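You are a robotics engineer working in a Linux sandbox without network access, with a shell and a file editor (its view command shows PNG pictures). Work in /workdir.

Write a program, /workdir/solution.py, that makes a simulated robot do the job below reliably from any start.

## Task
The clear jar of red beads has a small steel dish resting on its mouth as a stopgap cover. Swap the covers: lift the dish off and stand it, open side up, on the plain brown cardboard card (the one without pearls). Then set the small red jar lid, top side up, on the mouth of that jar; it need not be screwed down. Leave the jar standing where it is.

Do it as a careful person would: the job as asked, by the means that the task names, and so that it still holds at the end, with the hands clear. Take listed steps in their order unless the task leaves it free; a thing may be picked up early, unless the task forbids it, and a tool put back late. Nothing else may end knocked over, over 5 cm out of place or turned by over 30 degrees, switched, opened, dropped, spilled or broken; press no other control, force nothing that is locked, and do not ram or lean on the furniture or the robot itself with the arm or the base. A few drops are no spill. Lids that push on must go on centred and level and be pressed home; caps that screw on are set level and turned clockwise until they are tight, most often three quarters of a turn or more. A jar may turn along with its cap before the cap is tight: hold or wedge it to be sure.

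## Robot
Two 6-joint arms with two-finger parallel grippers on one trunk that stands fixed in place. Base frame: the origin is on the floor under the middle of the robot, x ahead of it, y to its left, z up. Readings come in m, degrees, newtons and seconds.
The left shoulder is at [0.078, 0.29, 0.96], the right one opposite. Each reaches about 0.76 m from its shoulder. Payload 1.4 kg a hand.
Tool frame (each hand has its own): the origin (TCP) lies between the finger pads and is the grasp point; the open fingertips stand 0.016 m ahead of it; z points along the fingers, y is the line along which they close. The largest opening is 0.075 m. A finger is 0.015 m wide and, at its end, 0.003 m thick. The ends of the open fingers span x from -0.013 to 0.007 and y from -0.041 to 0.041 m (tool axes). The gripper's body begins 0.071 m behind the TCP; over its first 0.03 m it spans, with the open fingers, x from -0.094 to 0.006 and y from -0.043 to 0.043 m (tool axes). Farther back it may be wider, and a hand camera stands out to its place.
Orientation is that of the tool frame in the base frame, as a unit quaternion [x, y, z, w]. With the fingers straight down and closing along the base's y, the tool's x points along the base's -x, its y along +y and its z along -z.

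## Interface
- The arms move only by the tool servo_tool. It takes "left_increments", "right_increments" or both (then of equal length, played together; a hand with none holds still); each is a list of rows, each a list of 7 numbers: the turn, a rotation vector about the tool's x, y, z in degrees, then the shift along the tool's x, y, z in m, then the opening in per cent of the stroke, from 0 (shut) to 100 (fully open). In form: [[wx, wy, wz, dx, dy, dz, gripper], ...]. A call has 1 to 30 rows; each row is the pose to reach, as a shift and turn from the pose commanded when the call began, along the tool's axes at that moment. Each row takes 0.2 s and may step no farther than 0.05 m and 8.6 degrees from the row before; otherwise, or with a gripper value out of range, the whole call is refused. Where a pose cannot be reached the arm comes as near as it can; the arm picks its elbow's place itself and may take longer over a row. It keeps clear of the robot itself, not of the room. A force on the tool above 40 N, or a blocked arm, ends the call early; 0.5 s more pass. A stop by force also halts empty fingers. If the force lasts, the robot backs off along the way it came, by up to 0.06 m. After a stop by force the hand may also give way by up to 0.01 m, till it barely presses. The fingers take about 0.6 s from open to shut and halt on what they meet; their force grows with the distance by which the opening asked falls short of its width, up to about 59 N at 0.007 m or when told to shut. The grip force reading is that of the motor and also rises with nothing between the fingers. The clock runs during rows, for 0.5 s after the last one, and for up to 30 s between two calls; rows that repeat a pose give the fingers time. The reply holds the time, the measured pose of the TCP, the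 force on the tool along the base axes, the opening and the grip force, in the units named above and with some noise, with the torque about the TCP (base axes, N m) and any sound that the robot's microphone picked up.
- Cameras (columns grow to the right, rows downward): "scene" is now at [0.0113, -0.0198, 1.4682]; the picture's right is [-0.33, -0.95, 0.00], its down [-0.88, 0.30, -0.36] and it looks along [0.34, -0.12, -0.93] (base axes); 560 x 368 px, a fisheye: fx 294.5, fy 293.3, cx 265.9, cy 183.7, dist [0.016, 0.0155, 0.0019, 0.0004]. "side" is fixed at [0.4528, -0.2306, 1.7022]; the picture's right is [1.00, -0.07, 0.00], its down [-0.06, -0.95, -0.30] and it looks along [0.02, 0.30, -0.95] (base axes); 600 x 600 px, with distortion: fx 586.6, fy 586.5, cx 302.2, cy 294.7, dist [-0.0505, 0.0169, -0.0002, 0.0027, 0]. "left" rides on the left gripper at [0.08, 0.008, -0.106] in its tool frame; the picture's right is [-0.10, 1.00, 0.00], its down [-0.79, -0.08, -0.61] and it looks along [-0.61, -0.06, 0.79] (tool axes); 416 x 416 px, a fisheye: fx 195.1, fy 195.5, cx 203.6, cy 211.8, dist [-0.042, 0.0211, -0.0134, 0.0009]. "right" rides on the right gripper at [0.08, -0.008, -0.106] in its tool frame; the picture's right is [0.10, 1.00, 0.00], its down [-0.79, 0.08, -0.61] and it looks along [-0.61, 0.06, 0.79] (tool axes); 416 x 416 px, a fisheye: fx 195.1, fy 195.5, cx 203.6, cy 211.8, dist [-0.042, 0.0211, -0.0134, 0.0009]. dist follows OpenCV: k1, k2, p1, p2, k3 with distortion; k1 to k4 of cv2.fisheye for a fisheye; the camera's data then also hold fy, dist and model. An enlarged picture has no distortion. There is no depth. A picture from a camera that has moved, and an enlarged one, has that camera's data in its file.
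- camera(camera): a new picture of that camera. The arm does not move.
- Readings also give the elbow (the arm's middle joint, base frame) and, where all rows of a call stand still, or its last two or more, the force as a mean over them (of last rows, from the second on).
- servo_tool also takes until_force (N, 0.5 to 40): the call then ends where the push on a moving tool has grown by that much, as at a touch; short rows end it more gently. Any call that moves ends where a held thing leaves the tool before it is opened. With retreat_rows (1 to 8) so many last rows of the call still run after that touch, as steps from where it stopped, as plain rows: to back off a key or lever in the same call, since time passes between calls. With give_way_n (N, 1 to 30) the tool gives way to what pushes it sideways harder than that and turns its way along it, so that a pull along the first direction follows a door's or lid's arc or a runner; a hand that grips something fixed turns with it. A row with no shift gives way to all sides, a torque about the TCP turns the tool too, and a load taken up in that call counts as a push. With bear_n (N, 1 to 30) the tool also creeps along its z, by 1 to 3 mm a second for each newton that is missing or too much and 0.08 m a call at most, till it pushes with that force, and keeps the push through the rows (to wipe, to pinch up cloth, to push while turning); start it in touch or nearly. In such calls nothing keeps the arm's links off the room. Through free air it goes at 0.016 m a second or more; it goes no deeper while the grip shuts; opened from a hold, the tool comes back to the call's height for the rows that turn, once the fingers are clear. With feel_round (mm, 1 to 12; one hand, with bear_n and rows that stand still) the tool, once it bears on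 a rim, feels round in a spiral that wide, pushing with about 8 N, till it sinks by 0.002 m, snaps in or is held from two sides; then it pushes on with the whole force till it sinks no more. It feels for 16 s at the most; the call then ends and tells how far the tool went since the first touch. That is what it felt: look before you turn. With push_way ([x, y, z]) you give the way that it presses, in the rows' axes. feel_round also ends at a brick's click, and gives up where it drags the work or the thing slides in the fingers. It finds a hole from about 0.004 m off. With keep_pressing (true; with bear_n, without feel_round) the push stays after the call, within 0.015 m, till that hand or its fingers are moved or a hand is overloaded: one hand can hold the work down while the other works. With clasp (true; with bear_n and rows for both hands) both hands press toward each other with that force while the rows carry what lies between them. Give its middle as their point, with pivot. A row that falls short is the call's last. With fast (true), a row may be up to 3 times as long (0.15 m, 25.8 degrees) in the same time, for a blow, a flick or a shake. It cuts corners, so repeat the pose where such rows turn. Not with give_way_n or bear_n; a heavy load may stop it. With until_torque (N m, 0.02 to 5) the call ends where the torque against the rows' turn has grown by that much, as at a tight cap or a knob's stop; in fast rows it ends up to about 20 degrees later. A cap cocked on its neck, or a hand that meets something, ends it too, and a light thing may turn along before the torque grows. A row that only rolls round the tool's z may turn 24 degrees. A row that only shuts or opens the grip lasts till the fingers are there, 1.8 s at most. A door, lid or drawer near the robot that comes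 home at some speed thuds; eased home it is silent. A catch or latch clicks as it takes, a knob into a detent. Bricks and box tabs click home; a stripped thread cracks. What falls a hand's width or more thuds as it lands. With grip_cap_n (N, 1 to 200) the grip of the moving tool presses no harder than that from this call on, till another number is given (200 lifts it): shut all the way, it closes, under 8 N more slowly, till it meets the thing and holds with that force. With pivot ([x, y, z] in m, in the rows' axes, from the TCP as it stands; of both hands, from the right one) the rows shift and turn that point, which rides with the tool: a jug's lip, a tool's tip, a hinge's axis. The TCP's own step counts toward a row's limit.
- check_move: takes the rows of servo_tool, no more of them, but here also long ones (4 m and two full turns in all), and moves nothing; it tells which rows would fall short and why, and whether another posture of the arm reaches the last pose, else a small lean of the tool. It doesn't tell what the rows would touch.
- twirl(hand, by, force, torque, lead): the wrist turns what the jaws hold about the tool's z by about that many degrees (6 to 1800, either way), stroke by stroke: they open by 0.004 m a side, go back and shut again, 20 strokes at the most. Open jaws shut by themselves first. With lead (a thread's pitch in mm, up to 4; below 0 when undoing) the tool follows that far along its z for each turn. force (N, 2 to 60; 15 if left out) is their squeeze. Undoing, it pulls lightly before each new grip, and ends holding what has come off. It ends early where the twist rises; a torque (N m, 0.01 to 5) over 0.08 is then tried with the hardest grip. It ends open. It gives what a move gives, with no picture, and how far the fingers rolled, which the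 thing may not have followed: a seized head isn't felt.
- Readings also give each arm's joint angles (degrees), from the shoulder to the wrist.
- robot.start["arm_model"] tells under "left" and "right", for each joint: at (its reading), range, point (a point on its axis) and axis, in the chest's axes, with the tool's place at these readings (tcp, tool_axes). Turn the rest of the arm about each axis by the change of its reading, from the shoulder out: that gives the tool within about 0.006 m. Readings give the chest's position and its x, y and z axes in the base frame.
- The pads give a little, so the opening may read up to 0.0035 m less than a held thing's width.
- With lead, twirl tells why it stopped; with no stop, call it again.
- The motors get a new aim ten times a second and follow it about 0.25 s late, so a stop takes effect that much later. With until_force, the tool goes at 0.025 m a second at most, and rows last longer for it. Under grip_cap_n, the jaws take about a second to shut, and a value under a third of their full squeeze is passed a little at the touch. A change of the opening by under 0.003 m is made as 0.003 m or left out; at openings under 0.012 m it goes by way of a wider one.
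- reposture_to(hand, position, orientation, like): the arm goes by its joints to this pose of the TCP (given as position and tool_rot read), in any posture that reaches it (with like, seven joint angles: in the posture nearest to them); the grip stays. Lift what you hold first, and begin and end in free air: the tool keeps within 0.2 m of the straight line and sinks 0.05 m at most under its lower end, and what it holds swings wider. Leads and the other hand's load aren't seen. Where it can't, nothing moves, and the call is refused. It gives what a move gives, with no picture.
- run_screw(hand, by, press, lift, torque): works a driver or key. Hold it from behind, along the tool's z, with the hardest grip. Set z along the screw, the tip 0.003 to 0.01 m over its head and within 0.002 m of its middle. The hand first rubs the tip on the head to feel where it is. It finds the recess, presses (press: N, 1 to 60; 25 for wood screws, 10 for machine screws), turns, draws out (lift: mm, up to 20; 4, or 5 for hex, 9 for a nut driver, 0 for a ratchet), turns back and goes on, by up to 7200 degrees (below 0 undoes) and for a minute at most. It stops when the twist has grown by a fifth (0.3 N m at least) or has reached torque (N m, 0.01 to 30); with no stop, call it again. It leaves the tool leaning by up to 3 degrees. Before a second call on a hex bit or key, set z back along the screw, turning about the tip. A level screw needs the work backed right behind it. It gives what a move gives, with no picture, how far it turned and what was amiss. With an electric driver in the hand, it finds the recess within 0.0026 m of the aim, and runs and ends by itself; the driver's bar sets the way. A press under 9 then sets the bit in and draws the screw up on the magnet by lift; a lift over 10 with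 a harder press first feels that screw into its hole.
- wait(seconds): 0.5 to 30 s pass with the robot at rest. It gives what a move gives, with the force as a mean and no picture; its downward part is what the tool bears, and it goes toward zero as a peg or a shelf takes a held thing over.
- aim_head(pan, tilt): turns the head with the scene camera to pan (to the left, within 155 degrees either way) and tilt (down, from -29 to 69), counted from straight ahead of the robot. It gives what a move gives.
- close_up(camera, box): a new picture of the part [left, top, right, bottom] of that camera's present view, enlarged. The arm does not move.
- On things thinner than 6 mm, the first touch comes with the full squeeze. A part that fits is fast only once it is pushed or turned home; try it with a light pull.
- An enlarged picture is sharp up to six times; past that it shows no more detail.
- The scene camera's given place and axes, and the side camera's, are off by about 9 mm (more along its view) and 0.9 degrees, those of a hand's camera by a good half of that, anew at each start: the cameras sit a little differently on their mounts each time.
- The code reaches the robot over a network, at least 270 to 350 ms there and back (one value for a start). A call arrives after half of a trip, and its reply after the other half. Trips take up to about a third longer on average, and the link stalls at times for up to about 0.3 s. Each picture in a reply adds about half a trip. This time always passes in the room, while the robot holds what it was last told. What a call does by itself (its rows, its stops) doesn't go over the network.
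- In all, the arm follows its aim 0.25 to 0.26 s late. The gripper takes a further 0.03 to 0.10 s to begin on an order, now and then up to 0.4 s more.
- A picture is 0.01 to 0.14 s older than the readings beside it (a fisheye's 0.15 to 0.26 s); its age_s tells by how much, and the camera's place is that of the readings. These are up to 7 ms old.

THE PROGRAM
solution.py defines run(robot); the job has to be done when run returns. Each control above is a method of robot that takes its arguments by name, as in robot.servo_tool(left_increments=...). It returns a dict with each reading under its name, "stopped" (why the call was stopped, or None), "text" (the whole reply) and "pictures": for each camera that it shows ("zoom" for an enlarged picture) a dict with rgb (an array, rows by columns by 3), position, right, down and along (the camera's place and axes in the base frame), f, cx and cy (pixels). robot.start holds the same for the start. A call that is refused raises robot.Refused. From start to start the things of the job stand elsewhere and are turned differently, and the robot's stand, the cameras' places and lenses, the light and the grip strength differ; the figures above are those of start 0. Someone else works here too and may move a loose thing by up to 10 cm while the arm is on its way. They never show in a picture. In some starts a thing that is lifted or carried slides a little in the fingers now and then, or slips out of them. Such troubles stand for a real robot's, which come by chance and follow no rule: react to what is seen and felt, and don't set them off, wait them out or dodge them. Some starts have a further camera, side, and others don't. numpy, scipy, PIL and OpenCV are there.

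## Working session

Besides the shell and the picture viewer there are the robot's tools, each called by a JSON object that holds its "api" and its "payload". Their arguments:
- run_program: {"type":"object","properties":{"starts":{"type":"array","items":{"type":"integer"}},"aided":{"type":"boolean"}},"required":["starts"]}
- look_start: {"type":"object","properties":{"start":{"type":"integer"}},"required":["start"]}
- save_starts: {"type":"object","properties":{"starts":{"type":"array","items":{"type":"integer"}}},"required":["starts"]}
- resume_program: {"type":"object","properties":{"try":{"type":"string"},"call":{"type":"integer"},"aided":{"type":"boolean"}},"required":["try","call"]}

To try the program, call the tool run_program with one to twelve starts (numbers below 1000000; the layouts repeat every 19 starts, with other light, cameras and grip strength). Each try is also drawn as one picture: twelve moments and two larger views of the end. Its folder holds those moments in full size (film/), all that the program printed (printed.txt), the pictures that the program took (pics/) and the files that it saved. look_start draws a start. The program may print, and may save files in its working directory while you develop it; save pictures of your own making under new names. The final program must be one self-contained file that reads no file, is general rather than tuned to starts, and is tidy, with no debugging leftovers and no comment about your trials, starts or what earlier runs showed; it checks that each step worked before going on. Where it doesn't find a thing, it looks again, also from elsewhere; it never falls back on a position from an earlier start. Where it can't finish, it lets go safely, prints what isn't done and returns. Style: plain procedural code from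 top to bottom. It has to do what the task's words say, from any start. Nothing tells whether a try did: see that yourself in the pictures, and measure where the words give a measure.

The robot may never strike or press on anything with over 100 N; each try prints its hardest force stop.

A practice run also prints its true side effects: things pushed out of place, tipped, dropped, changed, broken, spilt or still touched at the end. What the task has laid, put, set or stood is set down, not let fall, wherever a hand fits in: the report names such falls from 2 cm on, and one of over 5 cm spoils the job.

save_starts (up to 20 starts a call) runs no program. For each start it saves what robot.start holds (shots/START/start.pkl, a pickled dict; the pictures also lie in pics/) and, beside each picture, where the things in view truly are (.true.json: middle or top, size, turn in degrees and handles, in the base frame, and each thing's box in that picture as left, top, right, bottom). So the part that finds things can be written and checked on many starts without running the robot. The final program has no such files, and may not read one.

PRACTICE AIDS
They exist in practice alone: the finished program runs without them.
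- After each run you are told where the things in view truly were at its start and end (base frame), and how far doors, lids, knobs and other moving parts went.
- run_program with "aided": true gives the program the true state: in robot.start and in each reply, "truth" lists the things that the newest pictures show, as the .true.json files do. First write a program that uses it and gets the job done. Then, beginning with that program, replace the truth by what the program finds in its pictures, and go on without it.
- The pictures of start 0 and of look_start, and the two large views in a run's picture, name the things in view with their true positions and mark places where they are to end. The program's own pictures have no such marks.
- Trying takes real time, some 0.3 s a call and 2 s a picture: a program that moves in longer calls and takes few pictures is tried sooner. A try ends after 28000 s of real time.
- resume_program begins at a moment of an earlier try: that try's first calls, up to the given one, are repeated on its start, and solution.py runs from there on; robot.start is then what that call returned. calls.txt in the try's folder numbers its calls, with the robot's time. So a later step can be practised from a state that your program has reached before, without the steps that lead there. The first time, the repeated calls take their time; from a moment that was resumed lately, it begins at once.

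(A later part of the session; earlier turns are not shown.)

View /workdir/pics/m_side_0.png

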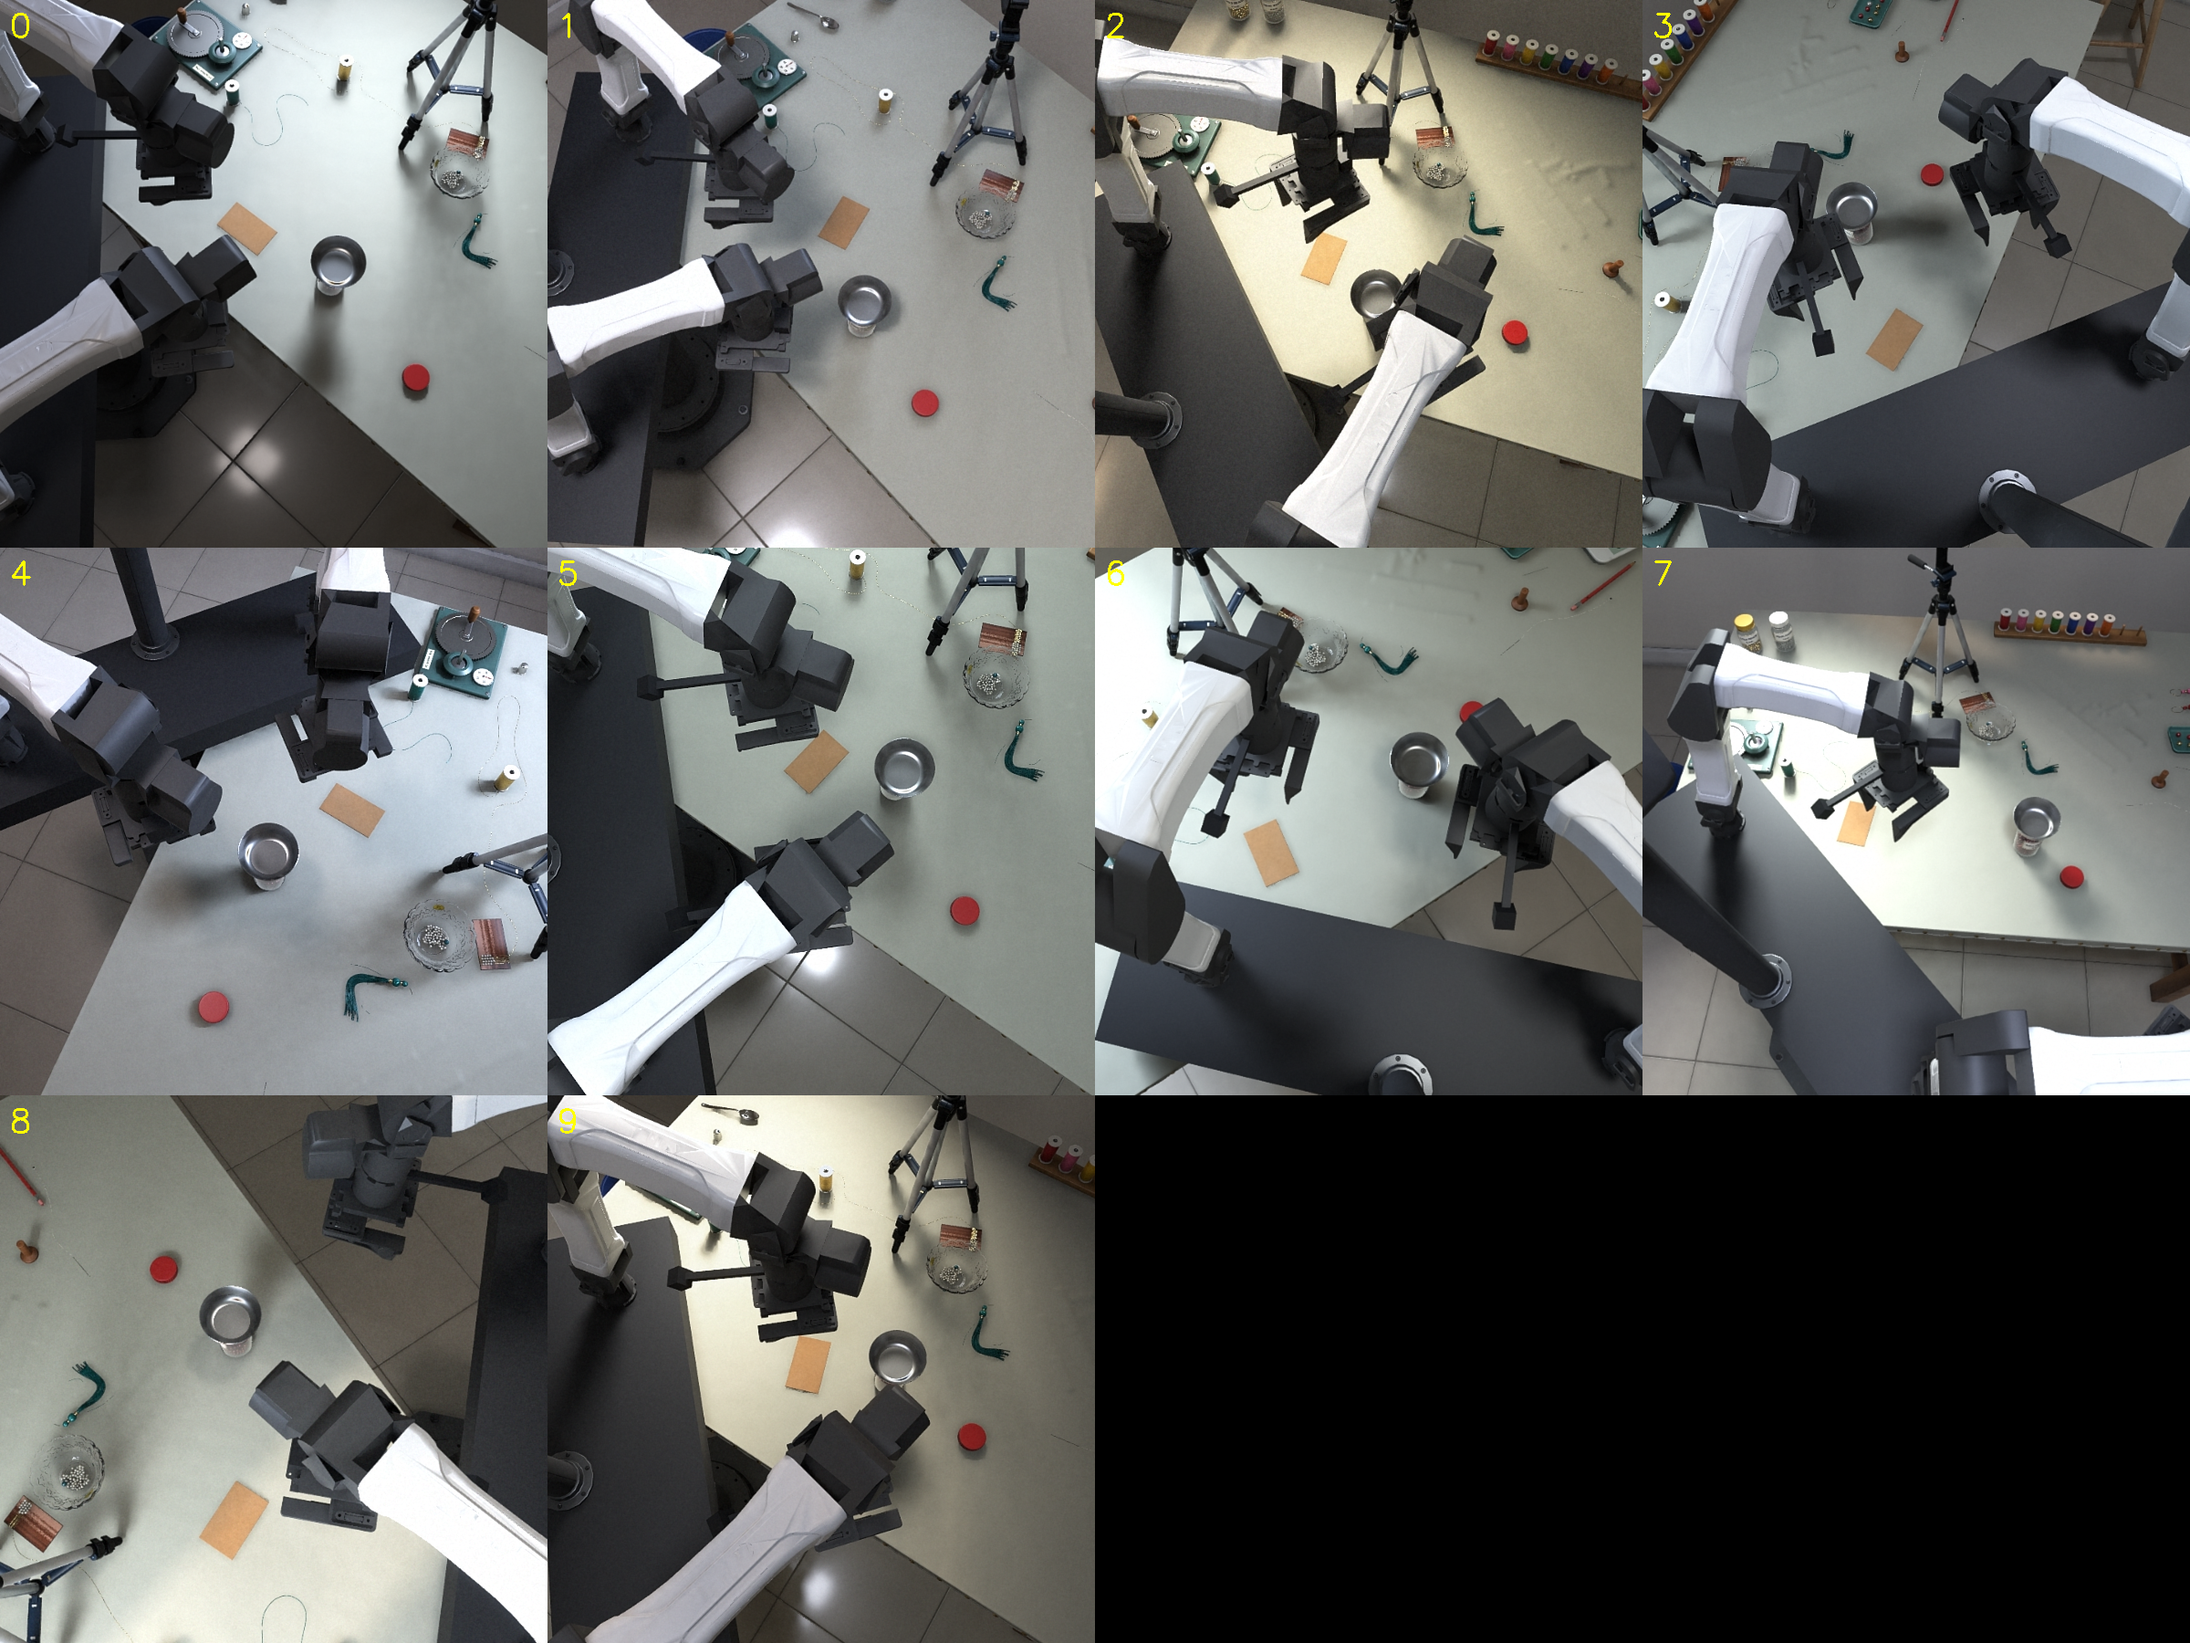

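View /workdir/pics/m_scene_0.png

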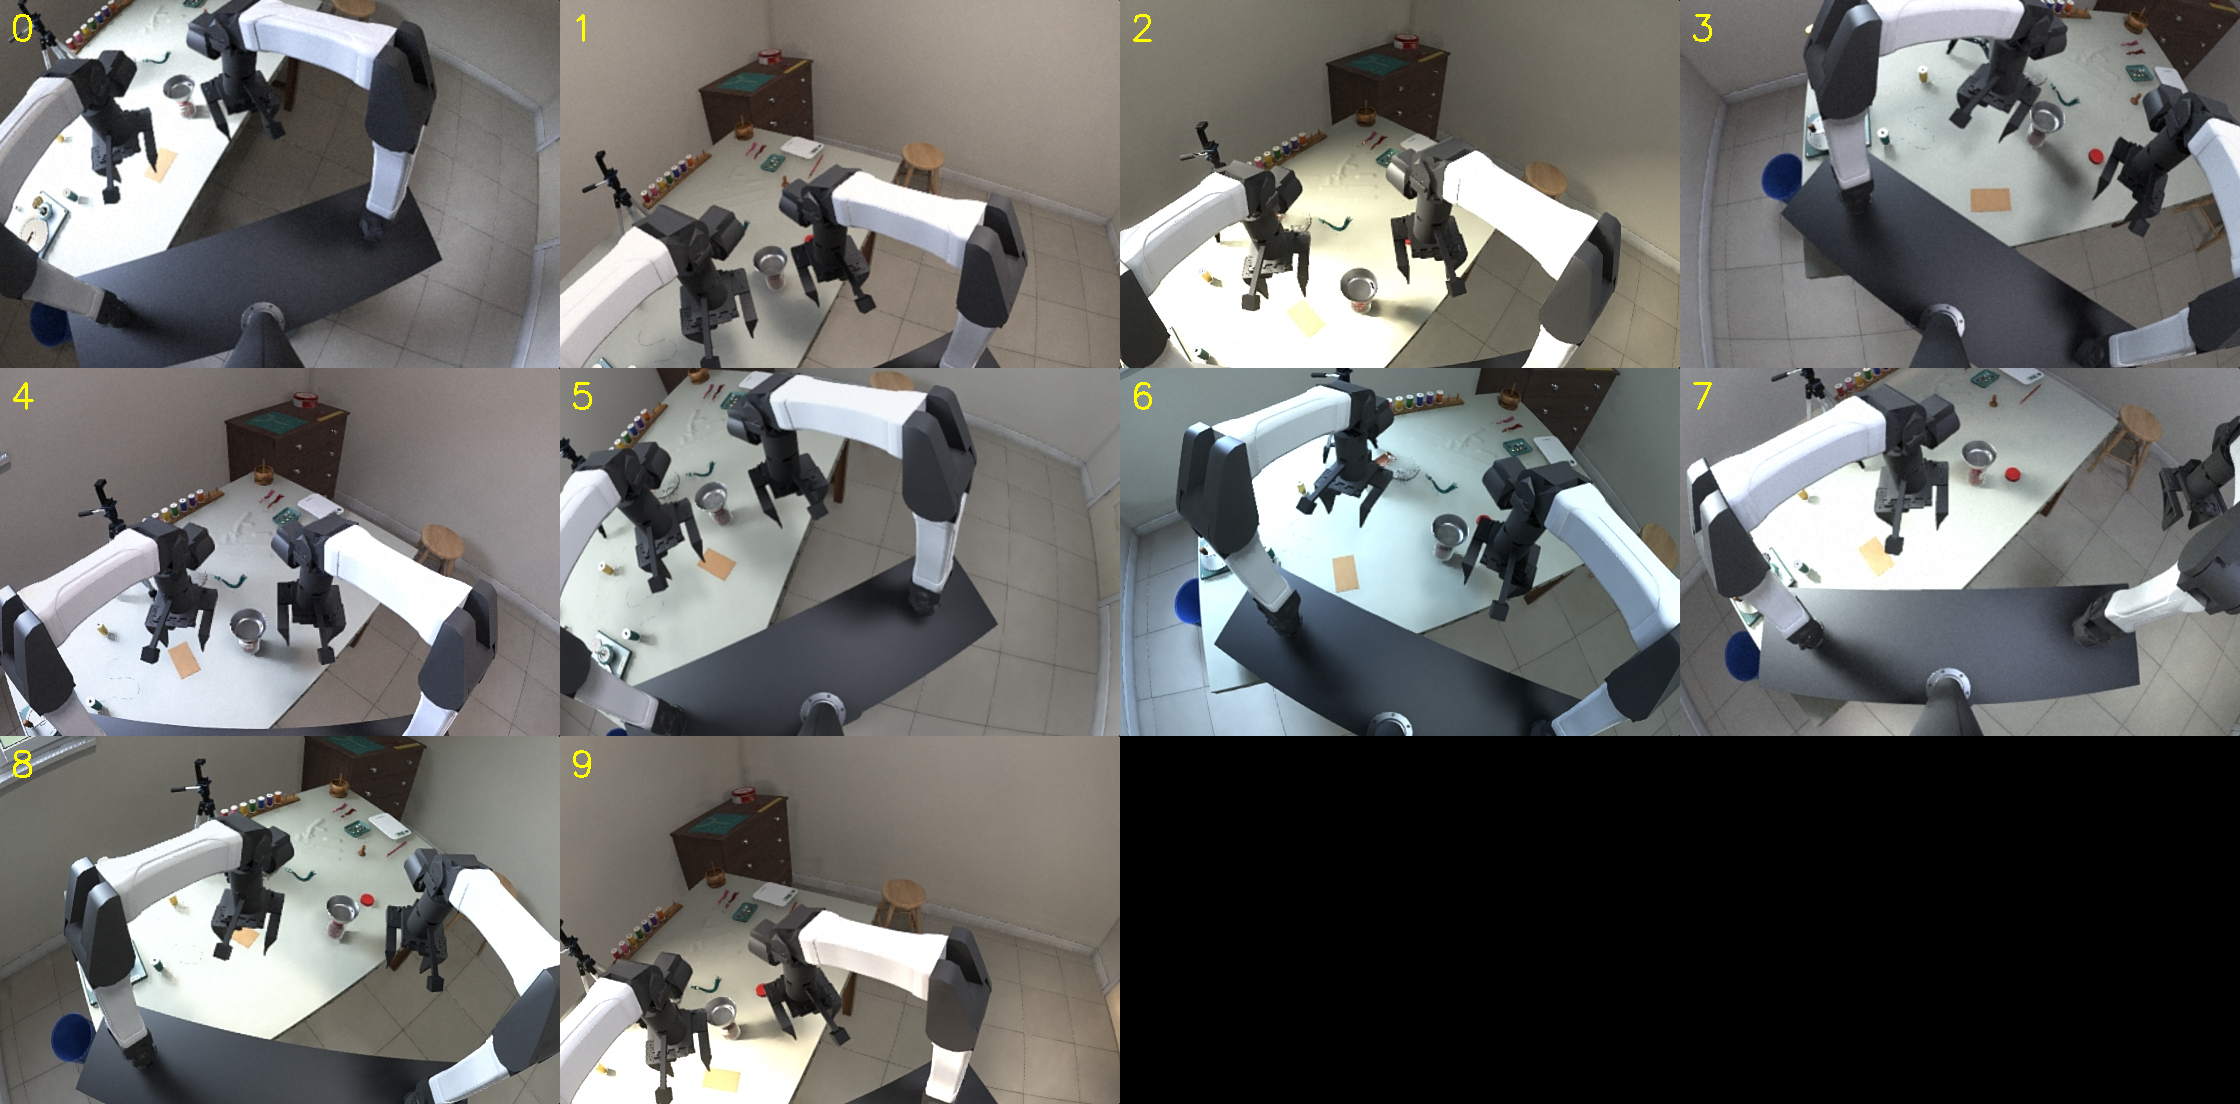

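```bash
cd /workdir; cat > kin.py <<'E'
import numpy as np, pickle
from scipy.spatial.transform import Rotation as Rot
from scipy.optimize import least_squares
def fk(m,q):
    R=np.eye(3);t=np.zeros(3);pts=[]
    for i in range(7):
        a=np.array(m['axis'][i]);p=np.array(m['point'][i])
        pts.append(R@p+t)
        if np.linalg.norm(a)<.5: continue
        r=Rot.from_rotvec(a/np.linalg.norm(a)*np.radians(q[i]-m['at'][i])).as_matrix()
        t=t+R@(p-r@p);R=R@r
    return R@np.array(m['tcp'])+t+[0,0,.96],R@np.array(m['tool_axes']).T,np.array(pts)+[0,0,.96]
def ik(m,p,Rt,q0=None):
    idx=[0,1,3,4,5,6];q=np.array(m['at'] if q0 is None else q0,float);rg=np.array(m['range'])
    def f(x):
        q[idx]=x;a,b,_=fk(m,q)
        return np.r_[(a-p)*1000,Rot.from_matrix(b@Rt.T).as_rotvec()*200]
    r=least_squares(f,np.clip(q[idx],rg[idx,0]+.1,rg[idx,1]-.1),bounds=(rg[idx,0],rg[idx,1]))
    q[idx]=r.x;return q.copy(),np.linalg.norm(r.fun)
def ori(yaw,tilt):
    return Rot.from_euler('z',yaw,degrees=True).as_matrix()@Rot.from_euler('y',-tilt,degrees=True).as_matrix()@np.diag([-1,1,-1.])
if __name__=='__main__':
    m=pickle.load(open('shots/0/start.pkl','rb'))['arm_model']['right']
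    for z in (0.765,0.86,0.95):
      for tilt in (0,15,25,35,45,55,65):
        ok=[]
        for r in np.arange(.2,.8,.02):
            q,e=ik(m,np.array([.06+r,-.3,z]),ori(0,tilt))
            if e<1 and q[3]<165: ok.append((round(r,2),q.round().tolist()))
        print(z,tilt,ok[0],ok[-1])
E
python3 kin.py
python3 - <<'E'
import json,glob,numpy as np
for s in range(19):
    th={}
    for f in glob.glob(f'/workdir/shots/{s}/pics/*.true.json'):
        for t in json.load(open(f))['things']: th[t['name']]=np.array(t['centre'][:2])
    L=np.array([.06,.3]);R=np.array([.06,-.3])
    print(s,*[f"{n[:5]} L{np.linalg.norm(th[n]-L):.2f} R{np.linalg.norm(th[n]-R):.2f} |" for n in('steel dish','plain winding card','jar lid')],'jar-card %.3f jar-lid %.3f'%(np.linalg.norm(th['steel dish']-th['plain winding card']),np.linalg.norm(th['steel dish']-th['jar lid'])))
E
```

```text
0.765 0 (np.float64(0.2), [-0.0, 17.0, 0.0, 141.0, 21.0, 90.0, -0.0]) (np.float64(0.48), [-0.0, 74.0, 0.0, 37.0, 70.0, 90.0, 0.0])
0.765 15 (np.float64(0.2), [-0.0, 6.0, 0.0, 156.0, 3.0, 90.0, -0.0]) (np.float64(0.54), [-0.0, 72.0, 0.0, 40.0, 53.0, 90.0, 0.0])
0.765 25 (np.float64(0.22), [-0.0, 4.0, 0.0, 161.0, -10.0, 90.0, -0.0]) (np.float64(0.58), [-0.0, 71.0, 0.0, 43.0, 41.0, 90.0, 0.0])
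0.765 35 (np.float64(0.26), [-0.0, 9.0, 0.0, 162.0, -26.0, 90.0, -0.0]) (np.float64(0.62), [-0.0, 72.0, 0.0, 44.0, 29.0, 90.0, 0.0])
0.765 45 (np.float64(0.3), [-0.0, 18.0, 0.0, 162.0, -45.0, 90.0, -0.0]) (np.float64(0.66), [-0.0, 76.0, 0.0, 41.0, 18.0, 90.0, 0.0])
0.765 55 (np.float64(0.32), [-0.0, 29.0, 0.0, 165.0, -69.0, 90.0, -0.0]) (np.float64(0.7), [-0.0, 83.0, 0.0, 33.0, 9.0, 90.0, 0.0])
0.765 65 (np.float64(0.36), [-0.0, 42.0, 0.0, 160.0, -87.0, 90.0, 0.0]) (np.float64(0.72), [-0.0, 84.0, 0.0, 39.0, -8.0, 90.0, 0.0])
0.86 0 (np.float64(0.2), [-0.0, 1.0, 0.0, 132.0, 47.0, 90.0, -0.0]) (np.float64(0.46), [-0.0, 62.0, 0.0, 39.0, 80.0, 90.0, 0.0])
0.86 15 (np.float64(0.2), [-0.0, -14.0, 0.0, 145.0, 35.0, 90.0, -0.0]) (np.float64(0.52), [-0.0, 60.0, 0.0, 41.0, 64.0, 90.0, 0.0])
0.86 25 (np.float64(0.2), [-0.0, -25.0, 0.0, 153.0, 27.0, 90.0, -0.0]) (np.float64(0.58), [-0.0, 75.0, 0.0, 14.0, 67.0, 90.0, 0.0])
0.86 35 (np.float64(0.2), [-0.0, -37.0, 0.0, 161.0, 20.0, 90.0, -0.0]) (np.float64(0.62), [-0.0, 70.0, 0.0, 27.0, 48.0, 90.0, 0.0])
0.86 45 (np.float64(0.24), [-0.0, -32.0, 0.0, 165.0, 2.0, 90.0, -0.0]) (np.float64(0.66), [-0.0, 71.0, 0.0, 30.0, 34.0, 90.0, 0.0])
0.86 55 (np.float64(0.3), [-0.0, -15.0, 0.0, 164.0, -25.0, 90.0, -0.0]) (np.float64(0.7), [-0.0, 76.0, 0.0, 25.0, 24.0, 90.0, 0.0])
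0.86 65 (np.float64(0.36), [-0.0, 4.0, 0.0, 161.0, -50.0, 90.0, 0.0]) (np.float64(0.72), [-0.0, 72.0, 0.0, 40.0, 2.0, 90.0, 0.0])
0.95 0 (np.float64(0.2), [-0.0, -6.0, 0.0, 117.0, 69.0, 90.0, -0.0]) (np.float64(0.4), [-0.0, 41.0, 0.0, 55.0, 83.0, 90.0, 0.0])
0.95 15 (np.float64(0.2), [-0.0, -20.0, 0.0, 127.0, 58.0, 90.0, -0.0]) (np.float64(0.5), [-0.0, 62.0, 0.0, 17.0, 87.0, 90.0, 0.0])
0.95 25 (np.float64(0.2), [-0.0, -30.0, 0.0, 134.0, 51.0, 90.0, -0.0]) (np.float64(0.54), [-0.0, 56.0, 0.0, 30.0, 69.0, 90.0, 0.0])
0.95 35 (np.float64(0.2), [-0.0, -41.0, 0.0, 142.0, 44.0, 90.0, -0.0]) (np.float64(0.58), [-0.0, 53.0, 0.0, 38.0, 54.0, 90.0, 0.0])
0.95 45 (np.float64(0.2), [-0.0, -52.0, 0.0, 149.0, 38.0, 90.0, -0.0]) (np.float64(0.64), [-0.0, 68.0, 0.0, 14.0, 53.0, 90.0, 0.0])
0.95 55 (np.float64(0.2), [-0.0, -65.0, 0.0, 157.0, 33.0, 90.0, -0.0]) (np.float64(0.68), [-0.0, 68.0, 0.0, 21.0, 36.0, 90.0, 0.0])
0.95 65 (np.float64(0.2), [-0.0, -79.0, 0.0, 164.0, 30.0, 90.0, -0.0]) (np.float64(0.7), [-0.0, 60.0, 0.0, 44.0, 11.0, 90.0, 0.0])
0 steel L0.58 R0.61 | plain L0.40 R0.57 | jar l L0.79 R0.66 | jar-card 0.186 jar-lid 0.224
1 steel L0.56 R0.51 | plain L0.42 R0.62 | jar l L0.73 R0.57 | jar-card 0.207 jar-lid 0.180
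2 steel L0.42 R0.43 | plain L0.30 R0.53 | jar l L0.68 R0.53 | jar-card 0.150 jar-lid 0.263
3 steel L0.49 R0.55 | plain L0.31 R0.42 | jar l L0.64 R0.52 | jar-card 0.221 jar-lid 0.188
4 steel L0.45 R0.48 | plain L0.32 R0.59 | jar l L0.68 R0.53 | jar-card 0.187 jar-lid 0.227
5 steel L0.54 R0.58 | plain L0.40 R0.53 | jar l L0.73 R0.55 | jar-card 0.140 jar-lid 0.236
6 steel L0.43 R0.51 | plain L0.19 R0.60 | jar l L0.59 R0.58 | jar-card 0.269 jar-lid 0.166
7 steel L0.59 R0.50 | plain L0.24 R0.53 | jar l L0.68 R0.48 | jar-card 0.358 jar-lid 0.112
8 steel L0.61 R0.52 | plain L0.43 R0.64 | jar l L0.79 R0.63 | jar-card 0.282 jar-lid 0.178
9 steel L0.48 R0.57 | plain L0.34 R0.53 | jar l L0.64 R0.59 | jar-card 0.146 jar-lid 0.170
10 steel L0.54 R0.66 | plain L0.24 R0.67 | jar l L0.66 R0.65 | jar-card 0.337 jar-lid 0.150
11 steel L0.43 R0.48 | plain L0.30 R0.55 | jar l L0.66 R0.53 | jar-card 0.162 jar-lid 0.234
12 steel L0.53 R0.48 | plain L0.35 R0.68 | jar l L0.61 R0.55 | jar-card 0.325 jar-lid 0.087
13 steel L0.65 R0.68 | plain L0.48 R0.64 | jar l L0.70 R0.56 | jar-card 0.178 jar-lid 0.188
14 steel L0.45 R0.55 | plain L0.26 R0.61 | jar l L0.60 R0.59 | jar-card 0.212 jar-lid 0.158
15 steel L0.57 R0.51 | plain L0.47 R0.49 | jar l L0.76 R0.58 | jar-card 0.108 jar-lid 0.186
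16 steel L0.55 R0.60 | plain L0.31 R0.65 | jar l L0.66 R0.64 | jar-card 0.281 jar-lid 0.109
17 steel L0.45 R0.54 | plain L0.35 R0.65 | jar l L0.72 R0.60 | jar-card 0.180 jar-lid 0.278
18 steel L0.53 R0.71 | plain L0.32 R0.54 | jar l L0.62 R0.67 | jar-card 0.234 jar-lid 0.145
```

```bash
cd /workdir; cat > solution.py <<'E'
import numpy as np, pickle, os, time
from scipy.spatial.transform import Rotation as Rot
def ori(yaw,tilt,roll=0):
    return Rot.from_euler('z',yaw,degrees=True).as_matrix()@Rot.from_euler('y',-tilt,degrees=True).as_matrix()@np.diag([-1,1,-1.])@Rot.from_euler('z',roll,degrees=True).as_matrix()
def project(pic,P):
    d=np.atleast_2d(P)-pic['position'];x,y,z=d@pic['right'],d@pic['down'],d@pic['along']
    r=np.hypot(x,y)+1e-12
    if pic.get('model')=='fisheye':
        th=np.arctan2(r,z);k=pic['dist'];s=th*(1+k[0]*th**2+k[1]*th**4+k[2]*th**6+k[3]*th**8)/r
    else: s=1/z
    return np.c_[pic['cx']+pic['f']*x*s,pic['cy']+pic.get('fy',pic['f'])*y*s]
def run(robot):
    log=[]
    S={'r':robot.start}
    print(os.getcwd(),list(robot.start))
    T={t['name']:np.array(t['centre']) for t in robot.start['truth']}
    cmd={h:(np.array(robot.start[h+'_position']),Rot.from_quat(robot.start[h+'_tool_rot']).as_matrix()) for h in('left','right')}
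    def rows(h,p,R,g,n=None):
        p0,R0=cmd[h];d=R0.T@(np.array(p)-p0);w=Rot.from_matrix(R0.T@R).as_rotvec(degrees=True)
        n=n or int(max(1,np.ceil(np.linalg.norm(d)/.03),np.ceil(np.linalg.norm(w)/7)))
        cmd[h]=(np.array(p),R)
        return [[*(w*k/n),*(d*k/n),g] for k in range(1,n+1)]
    def move(h,p,R,g=100):
        r=robot.servo_tool(**{h+'_increments':rows(h,p,R,g)})
        print(r['text']); print('want',p,'err',np.array(r[h+'_position'])-p,Rot.from_matrix(Rot.from_quat(r[h+'_tool_rot']).as_matrix()@R.T).as_rotvec(degrees=True),list(r['pictures']))
        log.append(r);return r
    def zoom(cam,pic,P,half):
        u,v=project(pic,P)[0]
        r=robot.close_up(camera=cam,box=[int(u-half),int(v-half),int(u+half),int(v+half)]);log.append(r)
        print(r['text'][:600],{k:(v if k!='rgb' else v.shape) for k,v in r['pictures']['zoom'].items()})
    move('left',[.22,.42,1.03],ori(30,10))
    move('right',[.22,-.42,1.03],ori(-30,10))
    r=robot.aim_head(pan=5,tilt=55);log.append(r);print(r['text'],list(r['pictures']))
    r=robot.camera(camera='scene');log.append(r);pic=r['pictures']['scene']
    zoom('scene',pic,T['steel dish']-[0,0,.03],40)
    zoom('scene',pic,T['jar lid'],25)
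    zoom('scene',pic,T['plain winding card'],40)
    D=T['steel dish']
    yaw=np.degrees(np.arctan2(D[1]-.3,D[0]-.06));u=np.array([np.cos(np.radians(yaw)),np.sin(np.radians(yaw)),0])
    move('left',D-.15*u+[0,0,.13],ori(yaw,25))
    r=robot.camera(camera='left');log.append(r);zoom('left',r['pictures']['left'],D-[0,0,.03],70)
    move('left',D-.10*u+[0,0,-.03],ori(yaw,45))
    r=robot.camera(camera='left');log.append(r);zoom('left',r['pictures']['left'],D-[0,0,.03],90)
    move('left',D-.12*u+[0,0,.1],ori(yaw,45),0)
    r=robot.camera(camera='left');log.append(r)
    zoom('left',r['pictures']['left'],np.array(r['left_position']),50)
    pickle.dump(log,open('log.pkl','wb'))
E
```

```text
(no output)
```

{"api": "run_program", "payload": {"starts": [4], "aided": true}}

```text
start 4: the program crashed; ended at 19 s after 15 calls; force stops 0; side effects: none; picture: runs/002_start4/film.png
truly, at the start (base frame, m): steel dish middle [0.412, 0.019, 0.865], turned -130.0 degrees; plain winding card middle [0.364, 0.2, 0.761], turned 32.0 degrees; jar lid middle [0.569, -0.145, 0.766], turned -45.0 degrees; red bead jar middle [0.412, 0.019, 0.804], turned -130.0 degrees; upper front lock middle [0.537, 0.3, 0.831], turned to -0.0 degrees (shut 0.0, open 80.0); teal floss middle [0.276, 0.376, 0.761]; front leg section middle [0.552, 0.316, 0.867], slid to -0.0 (shut 0.0, open 0.15); lower front lock middle [0.532, 0.294, 0.805], turned to -0.0 degrees (shut 0.0, open 80.0); front leg foot section middle [0.547, 0.311, 0.846], slid to -0.0 (shut 0.0, open 0.15); front tripod leg middle [0.564, 0.329, 0.919], turned to -0.0 degrees (shut -1.0, open 16.0); teal floss reel middle [0.201, 0.421, 0.786], turned -45.0 degrees; front leg brace middle [0.574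, 0.339, 0.846], turned to 0.0 degrees (shut -2.0, open 60.0); tripod middle [0.601, 0.368, 0.951], turned -45.0 degrees; glass bowl middle [0.619, 0.211, 0.784], turned -45.0 degrees; tilt lock knob middle [0.581, 0.371, 1.096], turned to 0.0 degrees (shut 0.0, open 120.0); pan head middle [0.603, 0.37, 1.083], turned to -0.0 degrees (shut 0.0, open 90.0)
truly, at the end (base frame, m): steel dish middle [0.412, 0.019, 0.865], turned -130.0 degrees; plain winding card middle [0.364, 0.2, 0.761], turned 32.0 degrees; jar lid middle [0.569, -0.145, 0.766], turned -45.0 degrees; red bead jar middle [0.412, 0.019, 0.804], turned -130.0 degrees; upper front lock middle [0.537, 0.3, 0.831], turned to -0.0 degrees (shut 0.0, open 80.0); lower front lock middle [0.532, 0.294, 0.805], turned to -0.0 degrees (shut 0.0, open 80.0); front leg foot section middle [0.547, 0.311, 0.846], slid to -0.0 (shut 0.0, open 0.15); front leg section middle [0.552, 0.316, 0.867], slid to -0.0 (shut 0.0, open 0.15); front tripod leg middle [0.564, 0.329, 0.919], turned to -0.0 degrees (shut -1.0, open 16.0); teal floss middle [0.276, 0.376, 0.761]; floss strand middle [0.615, 0.095, 0.76]; glass bowl middle [0.619, 0.211, 0.784], turned -45.0 degrees; front leg brace middle [0.574, 0.339, 0.846], turned to 0.0 degrees (shut -2.0, open 60.0); tassel floss middle [0.632, 0.071, 0.763]; tassel floss middle [0.632, 0.069, 0.761]; tassel floss middle [0.634, 0.072, 0.763]
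truly, parts that move: upper front lock turns from 0 (shut) to 80 (open) degrees: -0 at the start, -0 to -0 on the way, -0 at the end; front leg section slides from 0 (shut) to 150 (open) mm: -0 at the start, -0 to -0 on the way, -0 at the end; lower front lock turns from 0 (shut) to 80 (open) degrees: -0 at the start, -0 to -0 on the way, -0 at the end; front leg foot section slides from 0 (shut) to 150 (open) mm: -0 at the start, -0 to -0 on the way, -0 at the end; front tripod leg turns from -1 (shut) to 16 (open) degrees: -0 at the start, -0 to -0 on the way, -0 at the end; front leg brace turns from -2 (shut) to 60 (open) degrees: 0 at the start, 0 to 0 on the way, 0 at the end; tilt lock knob turns from 0 (shut) to 120 (open) degrees: 0 at the start, 0 to 0 on the way, 0 at the end; pan head turns from 0 (shut) to 90 (open) degrees: -0 at the start, -0 to -0 on the way, -0 at the end
, 1.8]
left_ft_torque: [0.08, 0.07, 0.04]
left_finger_gap: 0.0749
left_gripper_force: 0.0
left_joint angles: [38.6, 4.1, 0.0, 146.7, -16.6, 90.2, 0.1]
left_elbow: [0.09, 0.2758, 1.2229]
right_position: [0.2174, -0.4197, 1.0281]
right_tool_rot: [0.257, 0.962, -0.024, 0.084]
right_force: [-0.8, 2.2, -1.2]
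right_ft_torque: [-0.04, 0.03, -0.01]
right_finger_gap: 0.0749
right_gripper_force: 0.2
right_joint angles: [-36.6, -14.5, 0.0, 105.3, 79.4, 89.1, -6.6]
right_elbow: [0.023, -0.2722, 1.216]
left joints allow a turn about the tool's z of: [120.0, -120.0]
chest position: [0.0001, 0.0001, 0.9599]
chest axes: [[1.0, 0.0, 0.0], [0.0, 1.0, 0.0], [0.0, 0.0, 1.0]]
head pan, tilt: [4.9, 55.1]
want [0.33384818 0.08138824 0.835     ] err [ 0.00175182 -0.00068824  0.0044    ] [-0.41628841 -0.7104631   0.2444782 ] []
1.91 times; it has an f, cx and cy of its own {'position': array([0.2358, 0.1678, 0.8556]), 'right': array([0.6723, 0.7369, 0.0701]), 'down': array([ 0.0396, -0.1304,  0.9906]), 'along': array([ 0.7392, -0.6632, -0.1168]), 'f': 372.1, 'cx': 190.0, 'cy': 196.1, 'age_s': 0.231, 'rgb': (416, 416, 3)}
time: 18.1
left_position: [0.3184, 0.0952, 0.9597]
left_tool_rot: [0.305, 0.874, -0.126, 0.358]
left_force: [0.5, -1.3, -3.1]
left_ft_torque: [-0.08, -0.12, 0.02]
left_finger_gap: 0.0
left_gripper_force: 37.4
left_joint angles: [38.3, -16.4, 0.0, 132.0, 19.8, 89.9, 0.0]
left_elbow: [0.0171, 0.3339, 1.213]
right_position: [0.2175, -0.4198, 1.0282]
right_tool_rot: [0.257, 0.962, -0.024, 0.084]
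right_force: [-1.0, 1.5, -2.1]
right_ft_torque: [-0.02, 0.04, -0.04]
right_finger_gap: 0.0749
right_gripper_force: 0.0
right_joint angles: [-36.6, -14.5, 0.0, 105.2, 79.4, 89.0, -6.6]
right_elbow: [0.023, -0.2722, 1.216]
left joints allow a turn about the tool's z of: [120.0, -120.0]
chest position: [0.0001, 0.0001, 0.9599]
chest axes: [[1.0, 0.0, 0.0], [0.0, 1.0, 0.0], [0.0, 0.0, 1.0]]
head pan, tilt: [4.9, 55.1]
want [0.31821782 0.09386589 0.965     ] err [ 0.00018218  0.00133411 -0.0053    ] [0.17416305 0.39003014 0.08104629] []
Traceback (most recent call last):
  File "solution.py", line 46, in run
    zoom('left',r['pictures']['left'],np.array(r['left_position']),50)
                                               ~^^^^^^^^^^^^^^^^^
KeyError: 'left_position'
```

```bash
cd /workdir; ls -R runs/002_start4; cat runs/002_start4/calls.txt | cut -c1-150; grep -v -E "^(right_|left_|chest|head)" runs/002_start4/printed.txt | cut -c1-400
cat > mont.py <<'E'
import sys,cv2,numpy as np,os
def mont(files,out,cols=4,size=None):
    ims=[]
    for f in files:
        im=cv2.imread(f) if isinstance(f,str) else f.copy()
        if size: s=size/max(im.shape[:2]);im=cv2.resize(im,None,fx=s,fy=s,interpolation=cv2.INTER_AREA if s<1 else cv2.INTER_CUBIC)
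        if isinstance(f,str): cv2.putText(im,f.replace('runs/','').replace('/pics','').replace('.png','')[-34:],(3,14),0,.45,(0,255,0),1)
        ims.append(im)
    h=max(i.shape[0] for i in ims);w=max(i.shape[1] for i in ims)
    ims=[cv2.copyMakeBorder(i,0,h-i.shape[0],0,w-i.shape[1],0) for i in ims]
    while len(ims)%cols: ims.append(ims[0]*0)
    cv2.imwrite(out,np.vstack([np.hstack(ims[r:r+cols]) for r in range(0,len(ims),cols)]))
if __name__=='__main__':
    mont(sys.argv[4:],sys.argv[1],int(sys.argv[2]),int(sys.argv[3]))
E
python3 mont.py pics/m.png 3 560 $(ls runs/002_start4/pics/*.png | grep -v 000_)
```

```text
runs/002_start4:
calls.txt
film
film.png
pics
printed.txt
solution.py

runs/002_start4/film:
00_0s.png
01_0s.png
02_6s.png
03_6s.png
04_8s.png
05_8s.png
06_13s.png
07_13s.png
08_18s.png
09_18s.png
10_19s.png
11_19s.png

runs/002_start4/pics:
000_left.json
000_left.png
000_right.json
000_right.png
000_scene.json
000_scene.png
000_side.json
000_side.png
005_scene.json
005_scene.png
006_zoom.json
006_zoom.png
007_zoom.json
007_zoom.png
008_zoom.json
008_zoom.png
010_left.json
010_left.png
011_zoom.json
011_zoom.png
014_left.json
014_left.png
015_zoom.json
015_zoom.png
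017_left.json
017_left.png
1 2.7 s servo_tool
2 6.0 s servo_tool
3 7.4 s aim_head
4 7.7 s camera
5 8.1 s close_up
6 8.6 s close_up
7 9.1 s close_up
8 12.3 s servo_tool
9 12.7 s camera
10 13.2 s close_up
11 15.3 s servo_tool
12 15.7 s camera
13 16.2 s close_up
14 18.1 s servo_tool
15 18.4 s camera
/workdir/runs/002_start4 ['stopped', 'text', 'time', 'left_position', 'left_tool_rot', 'left_force', 'left_ft_torque', 'left_finger_gap', 'left_gripper_force', 'left_joint angles', 'left_elbow', 'right_position', 'right_tool_rot', 'right_force', 'right_ft_torque', 'right_finger_gap', 'right_gripper_force', 'right_joint angles', 'right_elbow', 'chest position', 'chest axes', 'head pan, tilt', 'trut
time: 2.7
left joints allow a turn about the tool's z of: [120.0, -130.0]
want [0.22, 0.42, 1.03] err [ 0.0007 -0.0005 -0.0038] [ 0.19230281 -0.16533471  0.2553067 ] []
time: 6.0
right joints allow a turn about the tool's z of: [130.0, -120.0]
want [0.22, -0.42, 1.03] err [-0.0028  0.0006 -0.0022] [-0.1327736   0.17322395  0.06764188] []
time: 7.4
6.83 times; it has an f, cx and cy of its own {'position': array([0.033 , 0.0068, 1.485 ]), 'right': array([ 0.0858, -0.9963,  0.    ]), 'down': array([-0.817 , -0.0704, -0.5723]), 'along': array([ 0.5702,  0.0491, -0.82  ]), 'f': 2011.9, 'cx': 229.9, 'cy': 115.8, 'age_s': 0.225, 'rgb': (560, 560, 3)}
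7.09 times; it has an f, cx and cy of its own {'position': array([0.033 , 0.0068, 1.485 ]), 'right': array([ 0.0858, -0.9963,  0.    ]), 'down': array([-0.817 , -0.0704, -0.5723]), 'along': array([ 0.5702,  0.0491, -0.82  ]), 'f': 2089.0, 'cx': -186.4, 'cy': 321.8, 'age_s': 0.226, 'rgb': (560, 560, 3)}
6.45 times; it has an f, cx and cy of its own {'position': array([0.033 , 0.0068, 1.485 ]), 'right': array([ 0.0858, -0.9963,  0.    ]), 'down': array([-0.817 , -0.0704, -0.5723]), 'along': array([ 0.5702,  0.0491, -0.82  ]), 'f': 1899.2, 'cx': 687.9, 'cy': -39.2, 'age_s': 0.254, 'rgb': (560, 560, 3)}
time: 12.3
left joints allow a turn about the tool's z of: [120.0, -120.0]
want [0.29477227 0.11258236 0.995     ] err [-0.00187227  0.00211764 -0.0002    ] [0.19652496 0.24223502 0.35856057] []
2.45 times; it has an f, cx and cy of its own {'position': array([0.2056, 0.1922, 1.0576]), 'right': array([0.6847, 0.7277, 0.0407]), 'down': array([ 0.3137, -0.3446,  0.8848]), 'along': array([ 0.6578, -0.5931, -0.4642]), 'f': 478.6, 'cx': 196.5, 'cy': 334.8, 'age_s': 0.21, 'rgb': (416, 416, 3)}
time: 15.3
left joints allow a turn about the tool's z of: [120.0, -120.0]
want [0.33384818 0.08138824 0.835     ] err [ 0.00175182 -0.00068824  0.0044    ] [-0.41628841 -0.7104631   0.2444782 ] []
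1.91 times; it has an f, cx and cy of its own {'position': array([0.2358, 0.1678, 0.8556]), 'right': array([0.6723, 0.7369, 0.0701]), 'down': array([ 0.0396, -0.1304,  0.9906]), 'along': array([ 0.7392, -0.6632, -0.1168]), 'f': 372.1, 'cx': 190.0, 'cy': 196.1, 'age_s': 0.231, 'rgb': (416, 416, 3)}
time: 18.1
left joints allow a turn about the tool's z of: [120.0, -120.0]
want [0.31821782 0.09386589 0.965     ] err [ 0.00018218  0.00133411 -0.0053    ] [0.17416305 0.39003014 0.08104629] []
Traceback (most recent call last):
  File "solution.py", line 46, in run
    zoom('left',r['pictures']['left'],np.array(r['left_position']),50)
                                               ~^^^^^^^^^^^^^^^^^
KeyError: 'left_position'
```

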